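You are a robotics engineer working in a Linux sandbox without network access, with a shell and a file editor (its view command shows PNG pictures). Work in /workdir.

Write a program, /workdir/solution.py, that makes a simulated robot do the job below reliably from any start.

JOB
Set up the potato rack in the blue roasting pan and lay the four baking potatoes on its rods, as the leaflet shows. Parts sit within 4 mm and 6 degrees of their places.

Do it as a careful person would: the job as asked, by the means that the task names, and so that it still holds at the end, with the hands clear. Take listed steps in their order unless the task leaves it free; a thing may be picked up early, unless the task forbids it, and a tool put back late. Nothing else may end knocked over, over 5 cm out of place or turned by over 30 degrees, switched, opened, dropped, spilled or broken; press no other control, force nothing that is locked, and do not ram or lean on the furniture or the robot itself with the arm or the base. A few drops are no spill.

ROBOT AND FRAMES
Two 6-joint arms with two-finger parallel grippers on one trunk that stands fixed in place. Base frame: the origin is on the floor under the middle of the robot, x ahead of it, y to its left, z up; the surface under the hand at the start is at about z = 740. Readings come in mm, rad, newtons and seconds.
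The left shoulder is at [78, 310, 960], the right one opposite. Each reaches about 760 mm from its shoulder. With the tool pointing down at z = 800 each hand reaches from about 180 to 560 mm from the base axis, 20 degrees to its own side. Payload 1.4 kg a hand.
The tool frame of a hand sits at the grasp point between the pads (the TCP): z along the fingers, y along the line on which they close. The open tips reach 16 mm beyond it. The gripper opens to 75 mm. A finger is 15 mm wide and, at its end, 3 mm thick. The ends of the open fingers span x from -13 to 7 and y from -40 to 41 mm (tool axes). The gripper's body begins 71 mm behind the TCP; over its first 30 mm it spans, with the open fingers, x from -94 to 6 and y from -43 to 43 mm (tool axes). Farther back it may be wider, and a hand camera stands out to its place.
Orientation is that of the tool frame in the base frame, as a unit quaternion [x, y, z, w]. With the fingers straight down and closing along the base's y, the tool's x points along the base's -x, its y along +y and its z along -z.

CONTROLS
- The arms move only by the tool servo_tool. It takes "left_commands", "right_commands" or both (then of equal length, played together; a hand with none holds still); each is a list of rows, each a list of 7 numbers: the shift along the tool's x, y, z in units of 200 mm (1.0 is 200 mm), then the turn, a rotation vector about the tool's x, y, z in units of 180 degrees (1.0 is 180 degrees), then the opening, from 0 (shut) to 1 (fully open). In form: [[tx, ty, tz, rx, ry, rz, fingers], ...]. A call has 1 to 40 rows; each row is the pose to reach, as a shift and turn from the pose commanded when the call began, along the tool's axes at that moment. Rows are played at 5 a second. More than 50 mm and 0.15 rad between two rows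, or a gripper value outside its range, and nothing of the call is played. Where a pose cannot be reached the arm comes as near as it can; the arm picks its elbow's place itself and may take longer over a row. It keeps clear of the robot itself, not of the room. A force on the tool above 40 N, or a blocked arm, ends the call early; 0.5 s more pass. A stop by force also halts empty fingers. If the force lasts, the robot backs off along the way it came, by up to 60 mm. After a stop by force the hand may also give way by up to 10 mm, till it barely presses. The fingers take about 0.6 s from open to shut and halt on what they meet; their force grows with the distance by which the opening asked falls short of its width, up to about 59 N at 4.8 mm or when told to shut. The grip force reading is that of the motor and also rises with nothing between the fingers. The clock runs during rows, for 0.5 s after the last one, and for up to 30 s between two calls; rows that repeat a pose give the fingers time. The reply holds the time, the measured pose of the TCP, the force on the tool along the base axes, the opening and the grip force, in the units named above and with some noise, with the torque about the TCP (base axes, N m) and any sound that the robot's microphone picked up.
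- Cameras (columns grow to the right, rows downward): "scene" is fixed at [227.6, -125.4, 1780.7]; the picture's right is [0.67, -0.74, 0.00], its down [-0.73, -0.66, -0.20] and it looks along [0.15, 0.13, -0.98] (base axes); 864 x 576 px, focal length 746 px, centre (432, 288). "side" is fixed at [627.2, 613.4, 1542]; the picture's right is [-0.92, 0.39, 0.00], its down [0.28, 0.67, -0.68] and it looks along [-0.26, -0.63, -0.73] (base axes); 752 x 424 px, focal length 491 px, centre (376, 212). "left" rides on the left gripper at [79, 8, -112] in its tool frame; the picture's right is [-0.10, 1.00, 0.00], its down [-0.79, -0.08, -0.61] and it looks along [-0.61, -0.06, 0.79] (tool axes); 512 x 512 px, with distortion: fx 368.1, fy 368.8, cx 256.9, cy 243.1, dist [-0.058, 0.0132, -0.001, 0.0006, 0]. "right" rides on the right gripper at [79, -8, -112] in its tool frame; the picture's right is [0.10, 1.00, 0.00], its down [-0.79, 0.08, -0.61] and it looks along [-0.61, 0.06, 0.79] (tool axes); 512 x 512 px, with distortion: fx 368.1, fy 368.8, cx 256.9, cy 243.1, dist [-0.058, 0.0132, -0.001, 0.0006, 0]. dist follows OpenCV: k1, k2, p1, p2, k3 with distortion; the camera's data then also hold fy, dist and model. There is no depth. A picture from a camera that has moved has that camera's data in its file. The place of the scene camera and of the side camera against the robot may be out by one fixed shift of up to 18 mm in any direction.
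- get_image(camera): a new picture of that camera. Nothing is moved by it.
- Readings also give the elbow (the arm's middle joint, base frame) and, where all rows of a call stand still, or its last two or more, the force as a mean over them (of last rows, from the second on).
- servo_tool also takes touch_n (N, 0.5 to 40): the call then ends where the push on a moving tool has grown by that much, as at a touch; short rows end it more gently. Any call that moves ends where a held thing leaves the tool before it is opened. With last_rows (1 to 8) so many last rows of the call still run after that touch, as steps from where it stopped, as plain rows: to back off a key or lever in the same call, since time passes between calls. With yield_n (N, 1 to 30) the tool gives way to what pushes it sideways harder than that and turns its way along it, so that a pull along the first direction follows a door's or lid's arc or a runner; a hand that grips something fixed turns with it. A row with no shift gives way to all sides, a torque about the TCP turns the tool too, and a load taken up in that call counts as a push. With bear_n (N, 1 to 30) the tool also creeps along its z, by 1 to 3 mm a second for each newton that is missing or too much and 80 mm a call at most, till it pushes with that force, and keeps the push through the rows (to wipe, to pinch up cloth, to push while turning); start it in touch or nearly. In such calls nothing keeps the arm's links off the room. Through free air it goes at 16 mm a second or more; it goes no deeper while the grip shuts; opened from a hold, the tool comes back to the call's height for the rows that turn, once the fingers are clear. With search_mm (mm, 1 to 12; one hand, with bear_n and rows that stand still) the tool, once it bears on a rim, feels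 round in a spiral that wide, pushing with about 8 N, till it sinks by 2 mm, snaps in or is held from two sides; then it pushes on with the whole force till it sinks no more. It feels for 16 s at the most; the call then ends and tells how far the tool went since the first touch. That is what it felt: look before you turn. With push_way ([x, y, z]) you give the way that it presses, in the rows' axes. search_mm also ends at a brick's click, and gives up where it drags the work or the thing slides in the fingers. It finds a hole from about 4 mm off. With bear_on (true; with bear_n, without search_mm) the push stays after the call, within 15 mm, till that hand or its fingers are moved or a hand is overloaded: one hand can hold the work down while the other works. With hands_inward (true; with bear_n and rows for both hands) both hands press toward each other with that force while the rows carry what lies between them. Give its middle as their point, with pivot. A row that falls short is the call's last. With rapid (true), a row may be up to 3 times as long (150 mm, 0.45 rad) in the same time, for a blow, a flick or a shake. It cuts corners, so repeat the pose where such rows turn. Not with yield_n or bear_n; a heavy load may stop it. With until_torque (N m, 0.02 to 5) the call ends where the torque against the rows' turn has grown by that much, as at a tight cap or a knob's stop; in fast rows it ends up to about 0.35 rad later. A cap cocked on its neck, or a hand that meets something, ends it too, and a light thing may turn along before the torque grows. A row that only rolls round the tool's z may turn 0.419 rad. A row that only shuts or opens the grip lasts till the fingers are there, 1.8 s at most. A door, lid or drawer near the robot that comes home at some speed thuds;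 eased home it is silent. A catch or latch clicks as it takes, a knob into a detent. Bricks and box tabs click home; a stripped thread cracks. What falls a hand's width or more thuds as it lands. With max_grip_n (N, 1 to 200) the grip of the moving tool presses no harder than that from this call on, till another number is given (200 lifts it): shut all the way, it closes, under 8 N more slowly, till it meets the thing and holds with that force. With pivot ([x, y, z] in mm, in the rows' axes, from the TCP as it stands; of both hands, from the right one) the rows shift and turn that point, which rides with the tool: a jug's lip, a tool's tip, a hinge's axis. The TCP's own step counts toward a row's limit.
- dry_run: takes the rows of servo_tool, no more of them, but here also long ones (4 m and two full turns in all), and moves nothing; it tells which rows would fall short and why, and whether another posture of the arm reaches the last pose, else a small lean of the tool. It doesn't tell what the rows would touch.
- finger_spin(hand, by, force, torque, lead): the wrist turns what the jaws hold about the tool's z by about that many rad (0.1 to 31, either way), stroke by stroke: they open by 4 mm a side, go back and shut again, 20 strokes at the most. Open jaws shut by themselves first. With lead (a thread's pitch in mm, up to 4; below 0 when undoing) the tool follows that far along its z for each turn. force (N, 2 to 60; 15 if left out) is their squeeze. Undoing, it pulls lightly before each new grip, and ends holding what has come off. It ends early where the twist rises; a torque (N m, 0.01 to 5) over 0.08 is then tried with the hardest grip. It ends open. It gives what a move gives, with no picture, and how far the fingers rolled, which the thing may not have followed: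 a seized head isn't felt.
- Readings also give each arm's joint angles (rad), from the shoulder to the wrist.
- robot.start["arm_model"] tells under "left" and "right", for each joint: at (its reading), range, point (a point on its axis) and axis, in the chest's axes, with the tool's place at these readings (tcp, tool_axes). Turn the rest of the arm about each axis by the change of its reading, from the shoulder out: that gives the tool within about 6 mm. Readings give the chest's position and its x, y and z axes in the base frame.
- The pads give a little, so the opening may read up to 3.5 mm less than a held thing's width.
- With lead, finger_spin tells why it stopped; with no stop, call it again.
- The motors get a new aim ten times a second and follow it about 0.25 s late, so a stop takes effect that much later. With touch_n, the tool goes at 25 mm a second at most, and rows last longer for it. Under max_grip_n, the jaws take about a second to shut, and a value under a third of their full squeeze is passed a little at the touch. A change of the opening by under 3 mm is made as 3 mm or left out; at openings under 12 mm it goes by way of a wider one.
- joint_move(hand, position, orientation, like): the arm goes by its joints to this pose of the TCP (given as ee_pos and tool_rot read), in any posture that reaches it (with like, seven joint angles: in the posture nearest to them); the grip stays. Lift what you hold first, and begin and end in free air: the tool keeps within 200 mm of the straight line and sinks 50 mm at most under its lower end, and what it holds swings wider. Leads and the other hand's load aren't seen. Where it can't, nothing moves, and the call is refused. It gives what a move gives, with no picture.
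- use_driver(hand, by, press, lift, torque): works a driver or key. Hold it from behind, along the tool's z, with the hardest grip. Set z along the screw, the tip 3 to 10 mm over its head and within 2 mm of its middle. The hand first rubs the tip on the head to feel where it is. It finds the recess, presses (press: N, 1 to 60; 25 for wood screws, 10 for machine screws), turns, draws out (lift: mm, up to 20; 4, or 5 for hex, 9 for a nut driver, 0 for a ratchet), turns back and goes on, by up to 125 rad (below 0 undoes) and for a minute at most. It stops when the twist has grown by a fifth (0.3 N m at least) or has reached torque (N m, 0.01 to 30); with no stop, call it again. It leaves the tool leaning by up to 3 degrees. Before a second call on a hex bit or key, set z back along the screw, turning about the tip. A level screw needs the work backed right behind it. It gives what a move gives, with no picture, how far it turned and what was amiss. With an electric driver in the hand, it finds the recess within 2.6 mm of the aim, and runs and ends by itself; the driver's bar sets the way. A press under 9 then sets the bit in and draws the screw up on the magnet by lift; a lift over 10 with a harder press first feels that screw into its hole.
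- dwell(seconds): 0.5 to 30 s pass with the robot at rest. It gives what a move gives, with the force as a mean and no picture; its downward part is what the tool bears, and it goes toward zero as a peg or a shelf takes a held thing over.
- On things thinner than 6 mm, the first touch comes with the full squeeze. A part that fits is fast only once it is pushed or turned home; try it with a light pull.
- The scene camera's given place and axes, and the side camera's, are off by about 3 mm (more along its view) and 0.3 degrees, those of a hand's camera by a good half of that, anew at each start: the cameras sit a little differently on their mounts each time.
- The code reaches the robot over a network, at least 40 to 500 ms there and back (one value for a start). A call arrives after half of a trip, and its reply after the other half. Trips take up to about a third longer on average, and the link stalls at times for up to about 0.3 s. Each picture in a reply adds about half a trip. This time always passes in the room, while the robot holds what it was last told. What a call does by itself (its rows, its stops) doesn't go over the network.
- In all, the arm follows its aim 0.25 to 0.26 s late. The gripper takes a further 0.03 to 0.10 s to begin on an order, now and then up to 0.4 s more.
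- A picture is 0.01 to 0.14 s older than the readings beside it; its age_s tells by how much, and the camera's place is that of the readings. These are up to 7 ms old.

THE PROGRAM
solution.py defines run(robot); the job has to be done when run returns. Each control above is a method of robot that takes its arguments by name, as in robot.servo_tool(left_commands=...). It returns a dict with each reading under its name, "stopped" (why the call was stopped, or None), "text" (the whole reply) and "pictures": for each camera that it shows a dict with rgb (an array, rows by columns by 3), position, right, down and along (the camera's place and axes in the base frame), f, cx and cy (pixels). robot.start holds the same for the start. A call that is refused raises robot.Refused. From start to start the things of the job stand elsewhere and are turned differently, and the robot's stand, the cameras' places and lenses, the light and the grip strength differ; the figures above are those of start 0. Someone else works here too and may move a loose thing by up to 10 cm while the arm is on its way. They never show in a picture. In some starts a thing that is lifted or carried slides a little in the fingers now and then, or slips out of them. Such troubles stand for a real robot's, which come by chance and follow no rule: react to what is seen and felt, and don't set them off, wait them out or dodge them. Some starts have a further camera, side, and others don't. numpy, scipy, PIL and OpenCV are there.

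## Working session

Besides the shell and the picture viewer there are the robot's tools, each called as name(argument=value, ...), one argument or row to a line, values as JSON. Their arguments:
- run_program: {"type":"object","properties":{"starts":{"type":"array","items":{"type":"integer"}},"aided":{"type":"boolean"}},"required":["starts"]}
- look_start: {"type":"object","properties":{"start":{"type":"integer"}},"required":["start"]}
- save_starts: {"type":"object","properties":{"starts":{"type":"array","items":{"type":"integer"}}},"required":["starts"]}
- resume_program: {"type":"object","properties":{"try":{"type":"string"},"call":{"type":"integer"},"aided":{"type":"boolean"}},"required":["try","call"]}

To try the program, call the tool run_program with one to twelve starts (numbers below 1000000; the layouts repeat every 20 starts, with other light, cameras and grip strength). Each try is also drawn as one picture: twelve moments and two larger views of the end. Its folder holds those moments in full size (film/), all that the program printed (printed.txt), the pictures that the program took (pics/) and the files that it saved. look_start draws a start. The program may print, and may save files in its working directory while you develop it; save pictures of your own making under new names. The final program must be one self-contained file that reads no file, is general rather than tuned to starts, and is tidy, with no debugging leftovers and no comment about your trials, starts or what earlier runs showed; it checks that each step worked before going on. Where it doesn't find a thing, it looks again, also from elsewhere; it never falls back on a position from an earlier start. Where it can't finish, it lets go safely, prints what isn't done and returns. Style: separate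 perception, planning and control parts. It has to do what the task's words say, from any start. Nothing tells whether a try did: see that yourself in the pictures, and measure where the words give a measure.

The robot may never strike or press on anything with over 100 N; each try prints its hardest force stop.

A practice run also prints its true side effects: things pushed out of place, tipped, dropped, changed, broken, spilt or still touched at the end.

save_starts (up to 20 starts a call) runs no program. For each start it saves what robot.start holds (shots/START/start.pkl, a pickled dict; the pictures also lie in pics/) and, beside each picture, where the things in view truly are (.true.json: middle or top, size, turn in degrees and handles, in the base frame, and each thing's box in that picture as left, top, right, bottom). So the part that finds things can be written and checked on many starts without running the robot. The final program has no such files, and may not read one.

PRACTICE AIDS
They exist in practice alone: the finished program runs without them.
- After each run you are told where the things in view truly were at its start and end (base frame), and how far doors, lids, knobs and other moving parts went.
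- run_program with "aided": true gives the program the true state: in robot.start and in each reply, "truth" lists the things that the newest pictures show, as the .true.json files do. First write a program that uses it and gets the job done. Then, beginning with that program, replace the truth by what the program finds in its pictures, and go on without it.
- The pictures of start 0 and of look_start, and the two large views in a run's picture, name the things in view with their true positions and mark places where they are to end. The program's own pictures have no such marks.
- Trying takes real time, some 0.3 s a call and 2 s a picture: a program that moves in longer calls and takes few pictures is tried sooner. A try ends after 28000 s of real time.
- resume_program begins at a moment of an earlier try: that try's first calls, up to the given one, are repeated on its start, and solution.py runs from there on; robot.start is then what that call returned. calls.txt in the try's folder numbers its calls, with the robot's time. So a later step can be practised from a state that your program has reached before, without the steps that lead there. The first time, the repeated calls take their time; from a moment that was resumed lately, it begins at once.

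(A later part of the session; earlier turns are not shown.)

View /workdir/v/a.png

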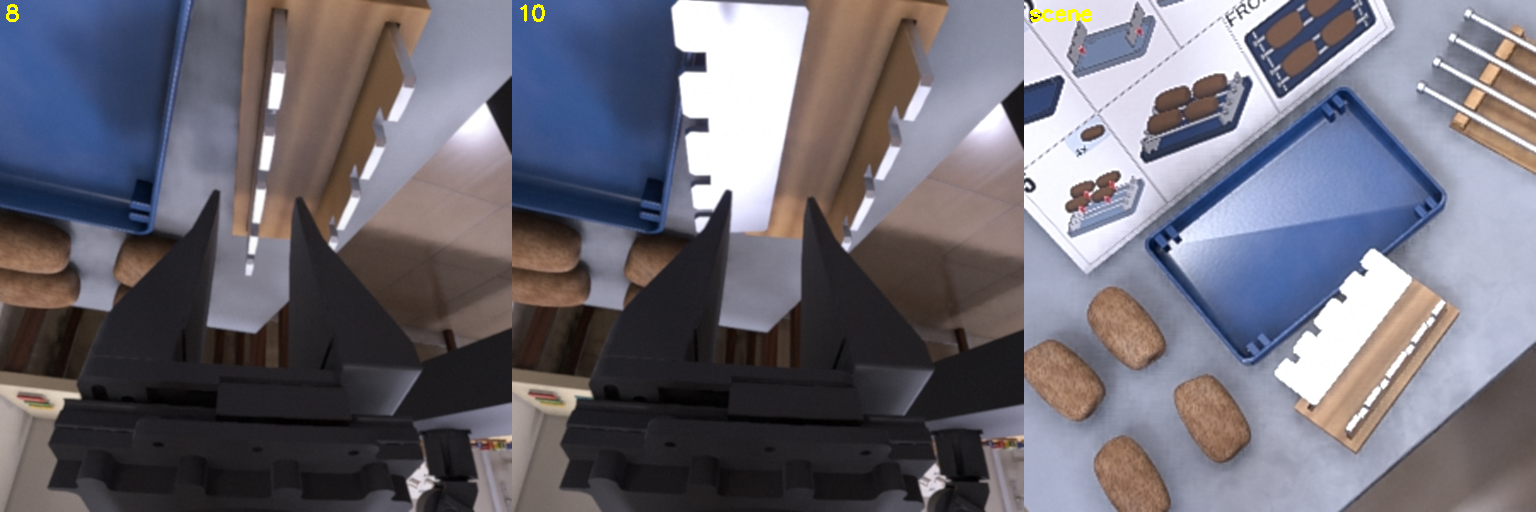

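```bash
cd /workdir && wc -l src/* && cat build.sh
```

```text
   151 src/10_geometry.py
   284 src/20_view.py
   447 src/25_things.py
    99 src/30_calib.py
    95 src/35_scene.py
   211 src/40_plan.py
   100 src/45_world.py
   220 src/50_arm.py
   164 src/55_station.py
   500 src/60_job.py
  2271 total
#!/bin/bash
cd /workdir; cat src/*.py > lib.py; cat lib.py dbg.py ${1:-e1.py} > solution.py; echo "def note(*a): pass" >> lib.py; python3 -c "import ast;ast.parse(open('solution.py').read())"
```

```bash
cd /workdir && cat src/60_job.py
```

```text
# ======================================================================================
# THE JOB
#
# A step can be run again after trouble, and then goes on from the state that it finds.
# ======================================================================================

Load = collections.namedtuple("Load", "name width force weight balls")


class Step:
    PATIENCE = 5

    def __init__(self, station, name):
        self.station, self.name = station, name

    @property
    def place(self):
        return self.station.place


class FindThings(Step):
    PATIENCE = 3

    def run(self):
        self.station.find_things()
        note('chi',self.station.calibration.solve(),'pan',tw(self.place.pan.pose),true('pan'))


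class SetPlate(Step):
    """Takes a plate from the holder and stands it in the pan's slots on the side of the arm."""

    GRIP = (-38, 0, 36)
    LOAD = Load("plate", 4.4, 200, 0.45, box_balls((-80, 0, 0), (80, 0, 52), 3))
    NEAR_CORNER, FAR_CORNER = shift(-76, 0, 0), shift(76, 0, 0)

    def __init__(self, station, hand, slot):
        super().__init__(station, "the %s plate" % hand)
        self.arm, self.side = station.arms[hand], SIDE[hand]
        self.seat = plate_seat(self.side)
        self.source = "holder", shift(slot, 0, 6) @ pose(rot_z(-90 * self.side))

    def run(self):
        self.station.park(self.arm.other)
        if self.side not in self.place.plates:
            if self.arm.held is None:
                self.take()
            self.insert()
        self.check()
        self.arm.fingers(0)

    def track(self, view):
        """Finds how the plate sits in the fingers."""
        arm, calibration = self.arm, self.station.calibration
        view, tool = view.with_hand(), calibration.tool(view)
        view.pose = calibration.camera(view)
        for far, aside in itertools.product((10, 22), (0, 1.5, -1.5, 3, -3)):
            T = PLATE_EDGE_ON.search(view, tool @ arm.held @ shift(0, aside, 0), self.GRIP, far, far)
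            fit = fit_shape([PLATE_EDGE_ON], [view], T, spread(1, 0.7, 1, 0.3, 1, 0.3), (3, 2, 2))
            if fit.good(100, 0.6):
                note('plate in hand',view.index,fit.count,round(fit.share,2),tw(inv(tool@arm.held@shift(*self.GRIP))@fit.pose@shift(*self.GRIP)))
                arm.hold(inv(tool) @ fit.pose)
                return
        raise Trouble("the plate isn't where the fingers took it")

    def take(self):
        arm, (name, source) = self.arm, self.source
        landmark = getattr(self.place, name)
        for pitch in (20, 23, 26, 30, 34):
            grip = grasp(pitch, 0, self.GRIP)
            ends = (landmark.pose @ source, self.place.pan.pose @ self.seat)
            if all(arm.plan.strain(lifted(T @ grip, 45)) == 0 for T in ends):
                break
        arm.fingers(30)
        seen = self.station.approach(arm, name, shift(0, 0, 55) @ source @ grip)
        arm.line(seen @ source @ grip)
        arm.settle(inv(grip), seen @ source, spread(2, 1, 2, 1, 1, 0.7))
        landmark.touched()
        arm.take(inv(grip), self.LOAD)
        arm.rise(50)
        self.track(arm.look())

    def see_slots(self):
        view = self.arm.look()
        self.track(view)
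        pan = self.place.see_pan(view.without(apply(self.arm.tool @ self.arm.held, PLATE_EDGE_ON.vertices)))
        if pan is None:
            raise Trouble("the pan isn't where it was")
        return pan

    def insert(self):
        """Lowers the plate's near corner into its slot, then the far one."""
        arm, tolerance = self.arm, spread(1.2, 0.35, 4, 1.2, 0.7, 0.2)
        arm.travel(lifted(self.place.pan.pose @ self.seat @ inv(arm.held), 60))
        pan = self.see_slots()
        for aside, yaw in ((0, 0), (0, 0), (0, 0.45), (0, -0.45), (0.8, 0), (-0.8, 0), (0, 0.9), (0, -0.9)):
            entry = self.seat @ shift(2, aside, POST_TOP - PAN_FLOOR) @ self.NEAR_CORNER
            entry = entry @ pose(rot_z(yaw) @ rot_y(-4.5))
            arm.line(arm.above(arm.held @ self.NEAR_CORNER, pan @ entry, 10))
            for _ in range(6):
                pan = self.see_slots()
                if arm.settle(arm.held @ self.NEAR_CORNER, pan @ entry, tolerance, 10):
                    break
            note('aligned',_,tw(inv(pan@self.seat)@arm.tool@arm.held@shift(0,0,26)),rel_true('notched',arm))
            self.place.pan.touched()
            if self.sink(pan):
                break
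            arm.line(lifted(arm.tool, 25), 6, False)
        else:
            raise Trouble("the plate doesn't go into its slots")
        arm.line(pan @ self.seat @ shift(0, 0, -2) @ inv(arm.held), 4, False)
        note('seated',tw(inv(pan@self.seat)@arm.tool@arm.held),arm.reply[arm.hand+'_contact_force'])
        self.place.plates.append(self.side)
        self.source = "pan", self.seat
        self.place.refresh()
        arm.let_go(22)
        arm.rise(45)

    def sink(self, pan):
        """Sinks the plate till both corners are between their posts; False if it comes to rest on them."""
        def height():
            plate = inv(pan) @ self.arm.tool @ self.arm.held
            return max((plate @ corner)[2, 3] for corner in (self.NEAR_CORNER, self.FAR_CORNER))

        for press in (0, 2, 5, 9):
            came = self.arm.sink(self.arm.held @ self.FAR_CORNER, min(height() - POST_TOP + 7, 16), press)
            if height() < POST_TOP - 4:
                self.track(self.arm.look())
            note('  sunk',round(came,1),round(height(),1))
            if height() < POST_TOP - 3.5:
                return True
            if press and came < 1.5:
                break
        return False

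    def check(self):
        for yaw in (60, 35, 85):
            middle = apply(self.place.pan.pose @ self.seat, (0, 0, 30))
            view = self.station.look_at(self.arm, middle, -yaw * self.side, 10, 230, 18)
            pan = self.place.see_pan(view)
            plate = None if pan is None else self.place.see_plate(view, pan, self.side)
            note('left',plate is not None and tw(inv(pan@self.seat)@plate),rel_true('notched',self.arm))
            if plate is not None and np.abs(to_twist(inv(pan @ self.seat) @ plate) / spread(3, 3, 3, 4, 2, 2)).max() < 1:
                return
        self.place.plates.remove(self.side)
        raise Trouble("the plate isn't seen to stand in its slots")


class LayRod(Step):
    """Takes a rod from the rest and lays it in a pair of notches."""

    GRIP = grasp(30, 0, (-49, 0, 4.3))
    LOAD = Load("rod", 7.4, 200, 0.4, box_balls((-122, 0, -6), (122, 0, 6), 6))

    def __init__(self, station, number, y, x):
        super().__init__(station, "rod %d" % number)
        self.arm, self.stored, self.x = station.arms["right"], shift(0, y, 22), x
        self.seat = shift(x, 0, ROD_SEAT) @ pose(rot_z(90))
        self.taken = False

    def run(self):
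        self.station.park(self.arm.other)
        if self.x not in self.place.rods:
            if self.arm.held is None:
                self.take()
            self.lay()
        self.check()

    def track(self, view):
        """Finds how the rod sits in the fingers, and returns the view with the rod blanked out."""
        arm, calibration = self.arm, self.station.calibration
        tool, view.pose = calibration.tool(view), calibration.camera(view)
        fit = fit_held_rod(view, tool @ arm.held)
        note('rod in hand',view.index,fit.count,round(fit.share,2),tw(inv(tool@arm.held@shift(-49,0,0))@fit.pose@shift(-49,0,0)))
        if fit.good(25, 0.55):
            arm.hold(inv(tool) @ fit.pose)
        head, shaft = RodHead(-1).vertices, corners((-116, -4, -4), (122, 4, 4))
        return view.without(apply(tool @ arm.held, head)).without(apply(tool @ arm.held, shaft))

    def take(self):
        arm = self.arm
        arm.fingers(24)
        source = self.station.approach(arm, "rest", shift(0, 0, 50) @ self.stored @ self.GRIP) @ self.stored
        arm.line(source @ self.GRIP)
        arm.settle(inv(self.GRIP), source, spread(2, 1, 1.5, 2, 1, 1))
        self.place.rest.touched()
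        self.taken = True
        arm.take(inv(self.GRIP), self.LOAD)
        arm.rise(50)
        self.track(arm.look())

    def stand_off(self):
        """Looks at the pan from above and behind the notches, and returns the pan's pose."""
        arm, place = self.arm, self.place
        raised = arm.plan.leaning(lifted(place.pan.pose @ self.seat @ shift(-70, 0, 0), 75), arm.held)
        arm.travel(raised @ inv(arm.held))
        view = self.track(arm.look())
        pan = place.see_pan(view)
        note('pan seen',view.index,pan is not None and tw(inv(self.place.pan.pose)@pan))
        if pan is None and place.see_plate(view, place.pan.pose, SIDE[arm.hand]) is None:
            raise Trouble("the pan isn't where it was")
        return place.pan.pose if pan is None else pan

    def see_notches(self):
        """The pose of a rod that lies in the notches, going by the plate under the camera."""
        view, side, pan = self.track(self.arm.look()), SIDE[self.arm.hand], self.place.pan.pose
        plate = self.place.see_plate(view, pan, side)
        if plate is None:
            raise Trouble("the plate isn't where it was")
        near, expected, far = (apply(T, (self.x, 0, ROD_SEAT - PAN_FLOOR))
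                               for T in (plate, pan @ plate_seat(side), pan @ plate_seat(-side)))
        note('plate seen',view.index,near-expected)
        way = unit((far + (near - expected) / 2 - near) * [1, 1, 0])
        return flat_pose(*(near + 110 * way), np.arctan2(way[1], way[0]) / DEG)

    def lay(self):
        """Sinks the rod along the shoulder's arc: centred lengthwise where its heads pass the plates'
        tops, and sideways where its shaft enters the notches."""
        arm, tolerance, lead = self.arm, spread(1, 1.0, 3, 3, 0.5, 0.4), np.zeros(2)
        notches = self.stand_off() @ self.seat
        lean = inv(notches) @ arm.plan.leaning(notches, arm.held)
        arm.travel(arm.above(arm.held, lifted(notches @ lean, 3.5), 35))
        for _ in range(5):
            arm.line(arm.above(arm.held, lifted(notches @ lean, 3.5), 18))
            for _ in range(5):
                notches, point = self.see_notches(), arm.held @ inv(lean)
                arc = arm.chain.jacobian(arm.angles, notches)[:3, 1]
                if arm.settle(point, notches @ shift(*(lead - arc[:2] / arc[2] * [10, 4]), 3.5), tolerance, 18):
                    break
            note('aligned',_,round(tw(lean)[3]),tw(inv(notches)@arm.tool@point),rel_true('rack rod',arm))
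            self.place.pan.touched(0.7)
            self.sink(point, notches)
            notches = self.see_notches()
            near, far = apply(inv(notches) @ arm.tool @ arm.held, [(-110, 0, 0), (110, 0, 0)])
            note('sunk',near+[110,0,0],far-[110,0,0],rel_true('rack rod',arm))
            if max(near[2], far[2]) < 6.5:
                break
            lead = np.clip((lead - (near + far)[:2] / 2) / 2, -1.5, 1.5)
        else:
            raise Trouble("the rod doesn't go into its notches")
        self.place.rods.append(self.x)
        self.place.refresh()
        arm.let_go(18)
        arm.line(arm.tool @ shift(0, 0, -30))
        arm.line(arm.tool @ shift(12, 0, -35), 25)

    def sink(self, point, notches):
        """Sinks the rod till it is just above the bottom of the notches, or rests on something."""
        press = 0.0
        while press < 7:
            height = (inv(notches) @ self.arm.tool @ point)[2, 3]
            if height < 2.5:
                break
            came = self.arm.sink(point, height - 1, press)
            note('  sank',round(height,1),round(came,1),press)
            press += 2.0 if came > 1 else 3.0

    def check(self):
        """Looks across the rack, from where a rod that lies too high shows as out of line."""
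        for yaw in (15, 35):
            pan = self.place.pan.pose
            view = self.station.look_at(self.arm, apply(pan, (0, 0, ROD_SEAT)), heading(pan) + yaw, 14, 260, 14)
            seen = self.place.see_pan(view)
            note('left',seen is not None,rel_true('rack rod',self.arm))
            if self.place.see_rod(view, pan if seen is None else seen, self.x):
                return
        self.place.rods.remove(self.x)
        raise Trouble("the rod isn't seen to lie in its notches")


class LayPotatoes(Step):
    """Lays the potatoes on the rods, the far row first, and anew where one doesn't lie as it should.

    A potato that no arm can bring to its place in one go is handed on at the last place.
    """

    PATIENCE = 12
    PLACES = ((38, -52), (38, 52), (-38, -52), (-38, 52))
    RELAY = PLACES[-1]
    LOAD = Load("potato", 52, 18, 1.0, box_balls((-44, 0, -24), (44, 0, 24), 24))
    BALANCE = pose(rot_z(0.7) @ rot_x(1.2) @ rot_y(2.2), (-0.4, -0.2, 0))

    def __init__(self, station):
        super().__init__(station, "the potatoes")
        self.move = None
        self.lays, self.failures = collections.Counter(), collections.Counter()
        self.leads = collections.defaultdict(lambda: np.zeros(2))

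    def run(self):
        if self.move is not None:
            self.failures[self.move.hand, self.move.place, self.move.pitch] += 1
        if self.place.in_hand is not None:
            self.lay(self.move)
        for potato in self.place.potatoes:
            if not potato.known:
                self.inspect(potato)
        while True:
            for x in sorted({place[0] for place in self.place.laid}):
                self.check_row(x)
            if self.next_move() is None:
                break
            for move in iter(self.next_move, None):
                note('MOVE',move.hand,self.place.potatoes.index(move.potato),move.place,'pitch',move.pitch,'roll',move.roll,'cost',round(move.cost,1))
                self.move = move
                self.take(move)
                self.lay(move)
                self.check_row(move.place[0])
                self.learn(move)
        missing = sum(place not in self.place.laid for place in self.PLACES)
        askew = sum(not potato.fits for potato in self.place.laid.values())
        if missing or askew:
            raise Trouble("%d not on the rods, %d lying askew" % (missing, askew))

    # ---- what to do next

    def learn(self, move):
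        """Notes how to lead the aim, along the rods and across them, if this potato has to be laid here again."""
        lying = inv(self.place.pan.pose) @ move.potato.pose
        roll = np.arcsin(lying[2, 1]) / DEG - 1 if move.roll == 0 else 0
        self.leads[move.hand, move.place, move.potato] -= [(lying[1, 3] - move.place[1]) / 2, np.clip(roll / 6, -0.5, 0.5)]

    def next_move(self):
        laid, loose = self.place.laid, [potato for potato in self.place.potatoes if not potato.place]
        empty = [place for place in self.PLACES[:3] if place not in laid]
        row = [place for place in empty if place[0] == empty[0][0]]
        askew = [([potato], [place], 0) for place, potato in laid.items() if not potato.fits and self.lays[place] < 10]
        if row and self.RELAY in laid:
            choices = [([laid[self.RELAY]], row, 0)] + askew
        else:
            choices = askew + [(loose, row, 0)] + [(loose, [self.RELAY], 15)] * (self.RELAY not in laid)
        for strain, (potatoes, places, roll) in itertools.product((0.45, 0.65, 0.85), choices):
            move = self.best_move(potatoes, places, roll, strain)
            if move is not None:
                return move
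        return None

    def best_move(self, potatoes, places, most_roll, most_strain):
        def cost(move):
            in_the_way = len(places) > 1 and move.place[1] * SIDE[move.hand] > 0
            awkward = move.place == self.RELAY and upright(move.potato.pose, (1, 0, 0))[2, 1] > 0
            return move.cost + 1.5 * in_the_way - 0.6 * awkward - 2 * move.potato.on_rack

        moves = []
        for arm, potato, place in itertools.product(self.station.arms.values(), potatoes, places):
            seat = facing(self.place.pan.pose @ potato_seat(place), (0, -SIDE[arm.hand], 0))
            moves.append(plan_potato(arm.plan, potato, place, seat, most_roll, most_strain, self.failures))
        return min(filter(None, moves), key=cost, default=None)

    # ---- looking

    def inspect(self, potato):
        """Gets to know a potato that has only been seen from afar."""
        arm = self.station.arms["left" if potato.pose[1, 3] > 0 else "right"]
        self.station.park(arm.other)
        height = POTATO_SEAT if potato.on_rack else POTATO_HEIGHT
        potato.pose = lifted(potato.pose, self.station.calibration.table + height - potato.pose[2, 3])
        for yaw in (0, -35 * SIDE[arm.hand]):
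            view = self.station.look_at(arm, potato.pose[:3, 3], yaw, 10, 200, 16)
            T=potato.pose #dev
            if potato.recognise(view, self.place.others(potato)):
                note('inspect',view.index,tw(inv(T)@potato.pose))
                self.place.refresh()
                return
        raise Trouble("a potato isn't where it was")

    def follow(self, view, potato, T, doubt):
        found = potato.follow(view, self.place.others(potato), T, doubt)
        note('potato',view.index,found,tw(inv(T)@potato.pose))
        return found

    def see(self, arm, potato, doubt):
        view = arm.look()
        if not self.follow(view, potato, potato.pose, doubt):
            raise Trouble("the potato isn't where it was")
        potato.skin.learn(view, potato.pose)
        return view

    def track(self, arm, potato):
        """Finds how the potato sits in the fingers, and returns the view with it blanked out."""
        view = arm.look()
        tool = self.station.calibration.tool(view)
        if not self.follow(view, potato, tool @ arm.held, spread(3, 3, 3, 6, 3, 3)):
            raise Trouble("the potato isn't where the fingers took it")
        arm.hold(inv(tool) @ potato.pose)
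        return view.without(potato.vertices)

    def see_rack(self, view, rack, doubt):
        """A better pose of the rack, unless the potatoes hide too much of it."""
        seen = self.place.see_rack(view, rack, doubt)
        return rack if seen is None else seen

    def check_row(self, x):
        """Looks whether the potatoes on one pair of rods lie as they should, or still do."""
        pan = self.place.pan.pose
        arm = self.station.arms["left" if pan[1, 3] > 0 else "right"]
        self.station.park(arm.other)
        arm.fingers(0)
        target = apply(pan, (x, 0, POTATO_SEAT))
        view = self.station.look_at(arm, target, heading(pan) - 10 * SIDE[arm.hand], 5, 230, 19)
        rack = self.place.see_rack(view, pan, spread(4, 4, 3, 0.5, 0.5, 0.7))
        if rack is None:
            raise Trouble("the rack isn't where it was")
        for place, potato in self.place.laid.items():
            if place[0] != x:
                continue
            if not self.follow(view, potato, rack @ inv(pan) @ potato.pose, spread(3, 2, 0.7, 6, 1.5, 2)):
                potato.place = None
                raise Trouble("a potato isn't where it was laid")
            lying = inv(rack) @ potato.pose
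            error = to_twist(inv(potato_seat(place)) @ upright(lying @ POTATO_AXES, (0, 1, 0)))
            potato.pose = pan @ lying
            distance, angle = (6.0, 5.5) if potato.fits else (2.8, 5.0)
            potato.fits = norm(error[:2] * [1, 0.5]) < distance and norm(error[3:] * [1, 0.7, 1]) < angle * DEG
            note('laid',view.index,place,tw(inv(facing(pan@potato_seat(place),potato.pose[:3,0]))@potato.pose)[3:],lying[:3,3]-potato_seat(place)[:3,3],potato.fits,rel_place(place))

    # ---- handling

    def take(self, move):
        arm, potato, grip = self.station.arms[move.hand], move.potato, move.grip
        self.station.park(arm.other)
        arm.fingers(68)
        arm.travel(potato.pose @ grip @ POTATO_APPROACH)
        self.see(arm, potato, spread(6, 6, 4, 2, 1, 2))
        arm.line(potato.pose @ grip @ shift(0, 0, -35), 20)
        arm.line(potato.pose @ grip, 8)
        view = self.see(arm, potato, spread(1, 1, 1, 0.5, 0.5, 0.5))
        close_up = Skin()
        close_up.learn(view, potato.pose)
        arm.settle(inv(grip), potato.pose, spread(2, 1.2, 1.5, 1.5, 2, 1.5))
        held = inv(arm.tool) @ potato.pose
        arm.take(shift(0, -held[1, 3], 0) @ held, self.LOAD)
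        potato.place, potato.fits, potato.close_up, self.place.in_hand = None, False, close_up, potato
        self.place.refresh()
        arm.rise(50)
        self.track(arm, potato)

    def over_plate(self, arm, aim, place):
        """A potato's pose above and behind its aim, in which the camera sees the nearest plate past it."""
        def row_angle(T):
            _, down, ahead = apply(inv(T @ inv(arm.held) @ arm.mount), (place[0], np.copysign(110, place[1]), 55))
            return np.arctan2(-down, ahead) / DEG

        poses = [shift(0, 60 * SIDE[arm.hand], height) @ aim for height in range(50, 140, 5)]
        return self.place.pan.pose @ min(poses, key=lambda T: abs(row_angle(T) - 24))

    def lay(self, move):
        arm, potato, place = self.station.arms[move.hand], move.potato, move.place
        along, across = np.clip(self.leads[arm.hand, place, potato], [-4, -1.2], [4, 1.2])
        seat = shift(0, along, 0) @ facing(potato_seat(place), (0, -SIDE[arm.hand], 0))
        turn = inv(arm.held) @ pose(DOWN) @ upright(pose(DOWN) @ arm.held, (1, 0, 0))
        aim = seat @ pose(rot_x(move.roll)) @ inv(turn) @ self.BALANCE @ shift(0, across, 0)
        aside = self.over_plate(arm, aim, place) @ turn
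        arm.travel(arm.plan.leaning(aside, arm.held @ turn, 0.05) @ inv(arm.held @ turn))
        rack = self.see_rack(self.track(arm, potato), self.place.pan.pose, spread(4, 3, 3, 0.5, 0.5, 0.5))
        arm.travel(arm.above(arm.held, rack @ aim, 35))
        rack = self.see_rack(self.track(arm, potato), rack, spread(2.5, 0.4, 2, 0.2, 0.3, 0.3))
        rack = self.lower(arm, potato, rack, aim)
        potato.pose = arm.tool @ arm.held
        potato.place, self.place.in_hand = place, None
        self.lays[place] += 1
        arm.let_go(arm.opening + 6)
        arm.fingers(66)
        self.follow(arm.look(), potato, potato.pose, spread(3, 3, 3, 10, 3, 3))
        note('settled',tw(turn@inv(rack@seat)@potato.pose),rel_place(place))
        potato.pose, potato.close_up = self.place.pan.pose @ inv(rack) @ potato.pose, None
        self.place.pan.touched(0.7)
        self.place.refresh()
        arm.line(arm.tool @ shift(0, 0, -50))

    def lower(self, arm, potato, rack, aim):
        """Sinks the potato to just above the rods, anew if it strays from midway between them."""
        tolerance = spread(1.2, 0.6, 2.5, 1.5, 1.5, 1.0)
        for tries in range(5):
            arm.line(arm.above(arm.held, rack @ aim, 8))
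            for _ in range(6):
                rack = self.see_rack(self.track(arm, potato), rack, spread(1.5, 0.4, 1, 0.15, 0.2, 0.2))
                if arm.settle(arm.held, rack @ aim, tolerance, 7):
                    break
            note('aligned',_,round(arm.angles[2]/DEG),arm.miss(arm.held, rack @ aim, tolerance, 7)[0]*tolerance/spread(1,1,1,1,1,1))
            for _ in range(2):
                height = (inv(rack) @ arm.tool @ arm.held)[2, 3] - POTATO_SEAT
                if height > 2.0:
                    arm.sink(arm.held, height - 0.8)
            error = to_twist(inv(rack @ aim) @ arm.tool @ arm.held) / spread(1.8, 0.9, 4, 2.5, 3, 1.4)
            note('sunk',tw(inv(rack@aim)@arm.tool@arm.held))
            if np.abs(error).max() < 1 + 0.2 * tries:
                return rack
        raise Trouble("the potato doesn't come down between the rods")


def run(robot):
    station = Station(robot)
    steps = [FindThings(station, "finding the things"), SetPlate(station, "right", 24), SetPlate(station, "left", -24)]
    for number, (y, x) in enumerate(zip(REST_PLACES[::-1], (-21, -55, 55, 21)), 1):
        steps.append(LayRod(station, number, y, x))
    steps.append(LayPotatoes(station))
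    while steps and station.attempt(steps[0]):
        steps.pop(0)
    station.stand_down()
    print("Not done: %s." % ", ".join(step.name for step in steps) if steps else "The job is done.")
    return station #dev
```

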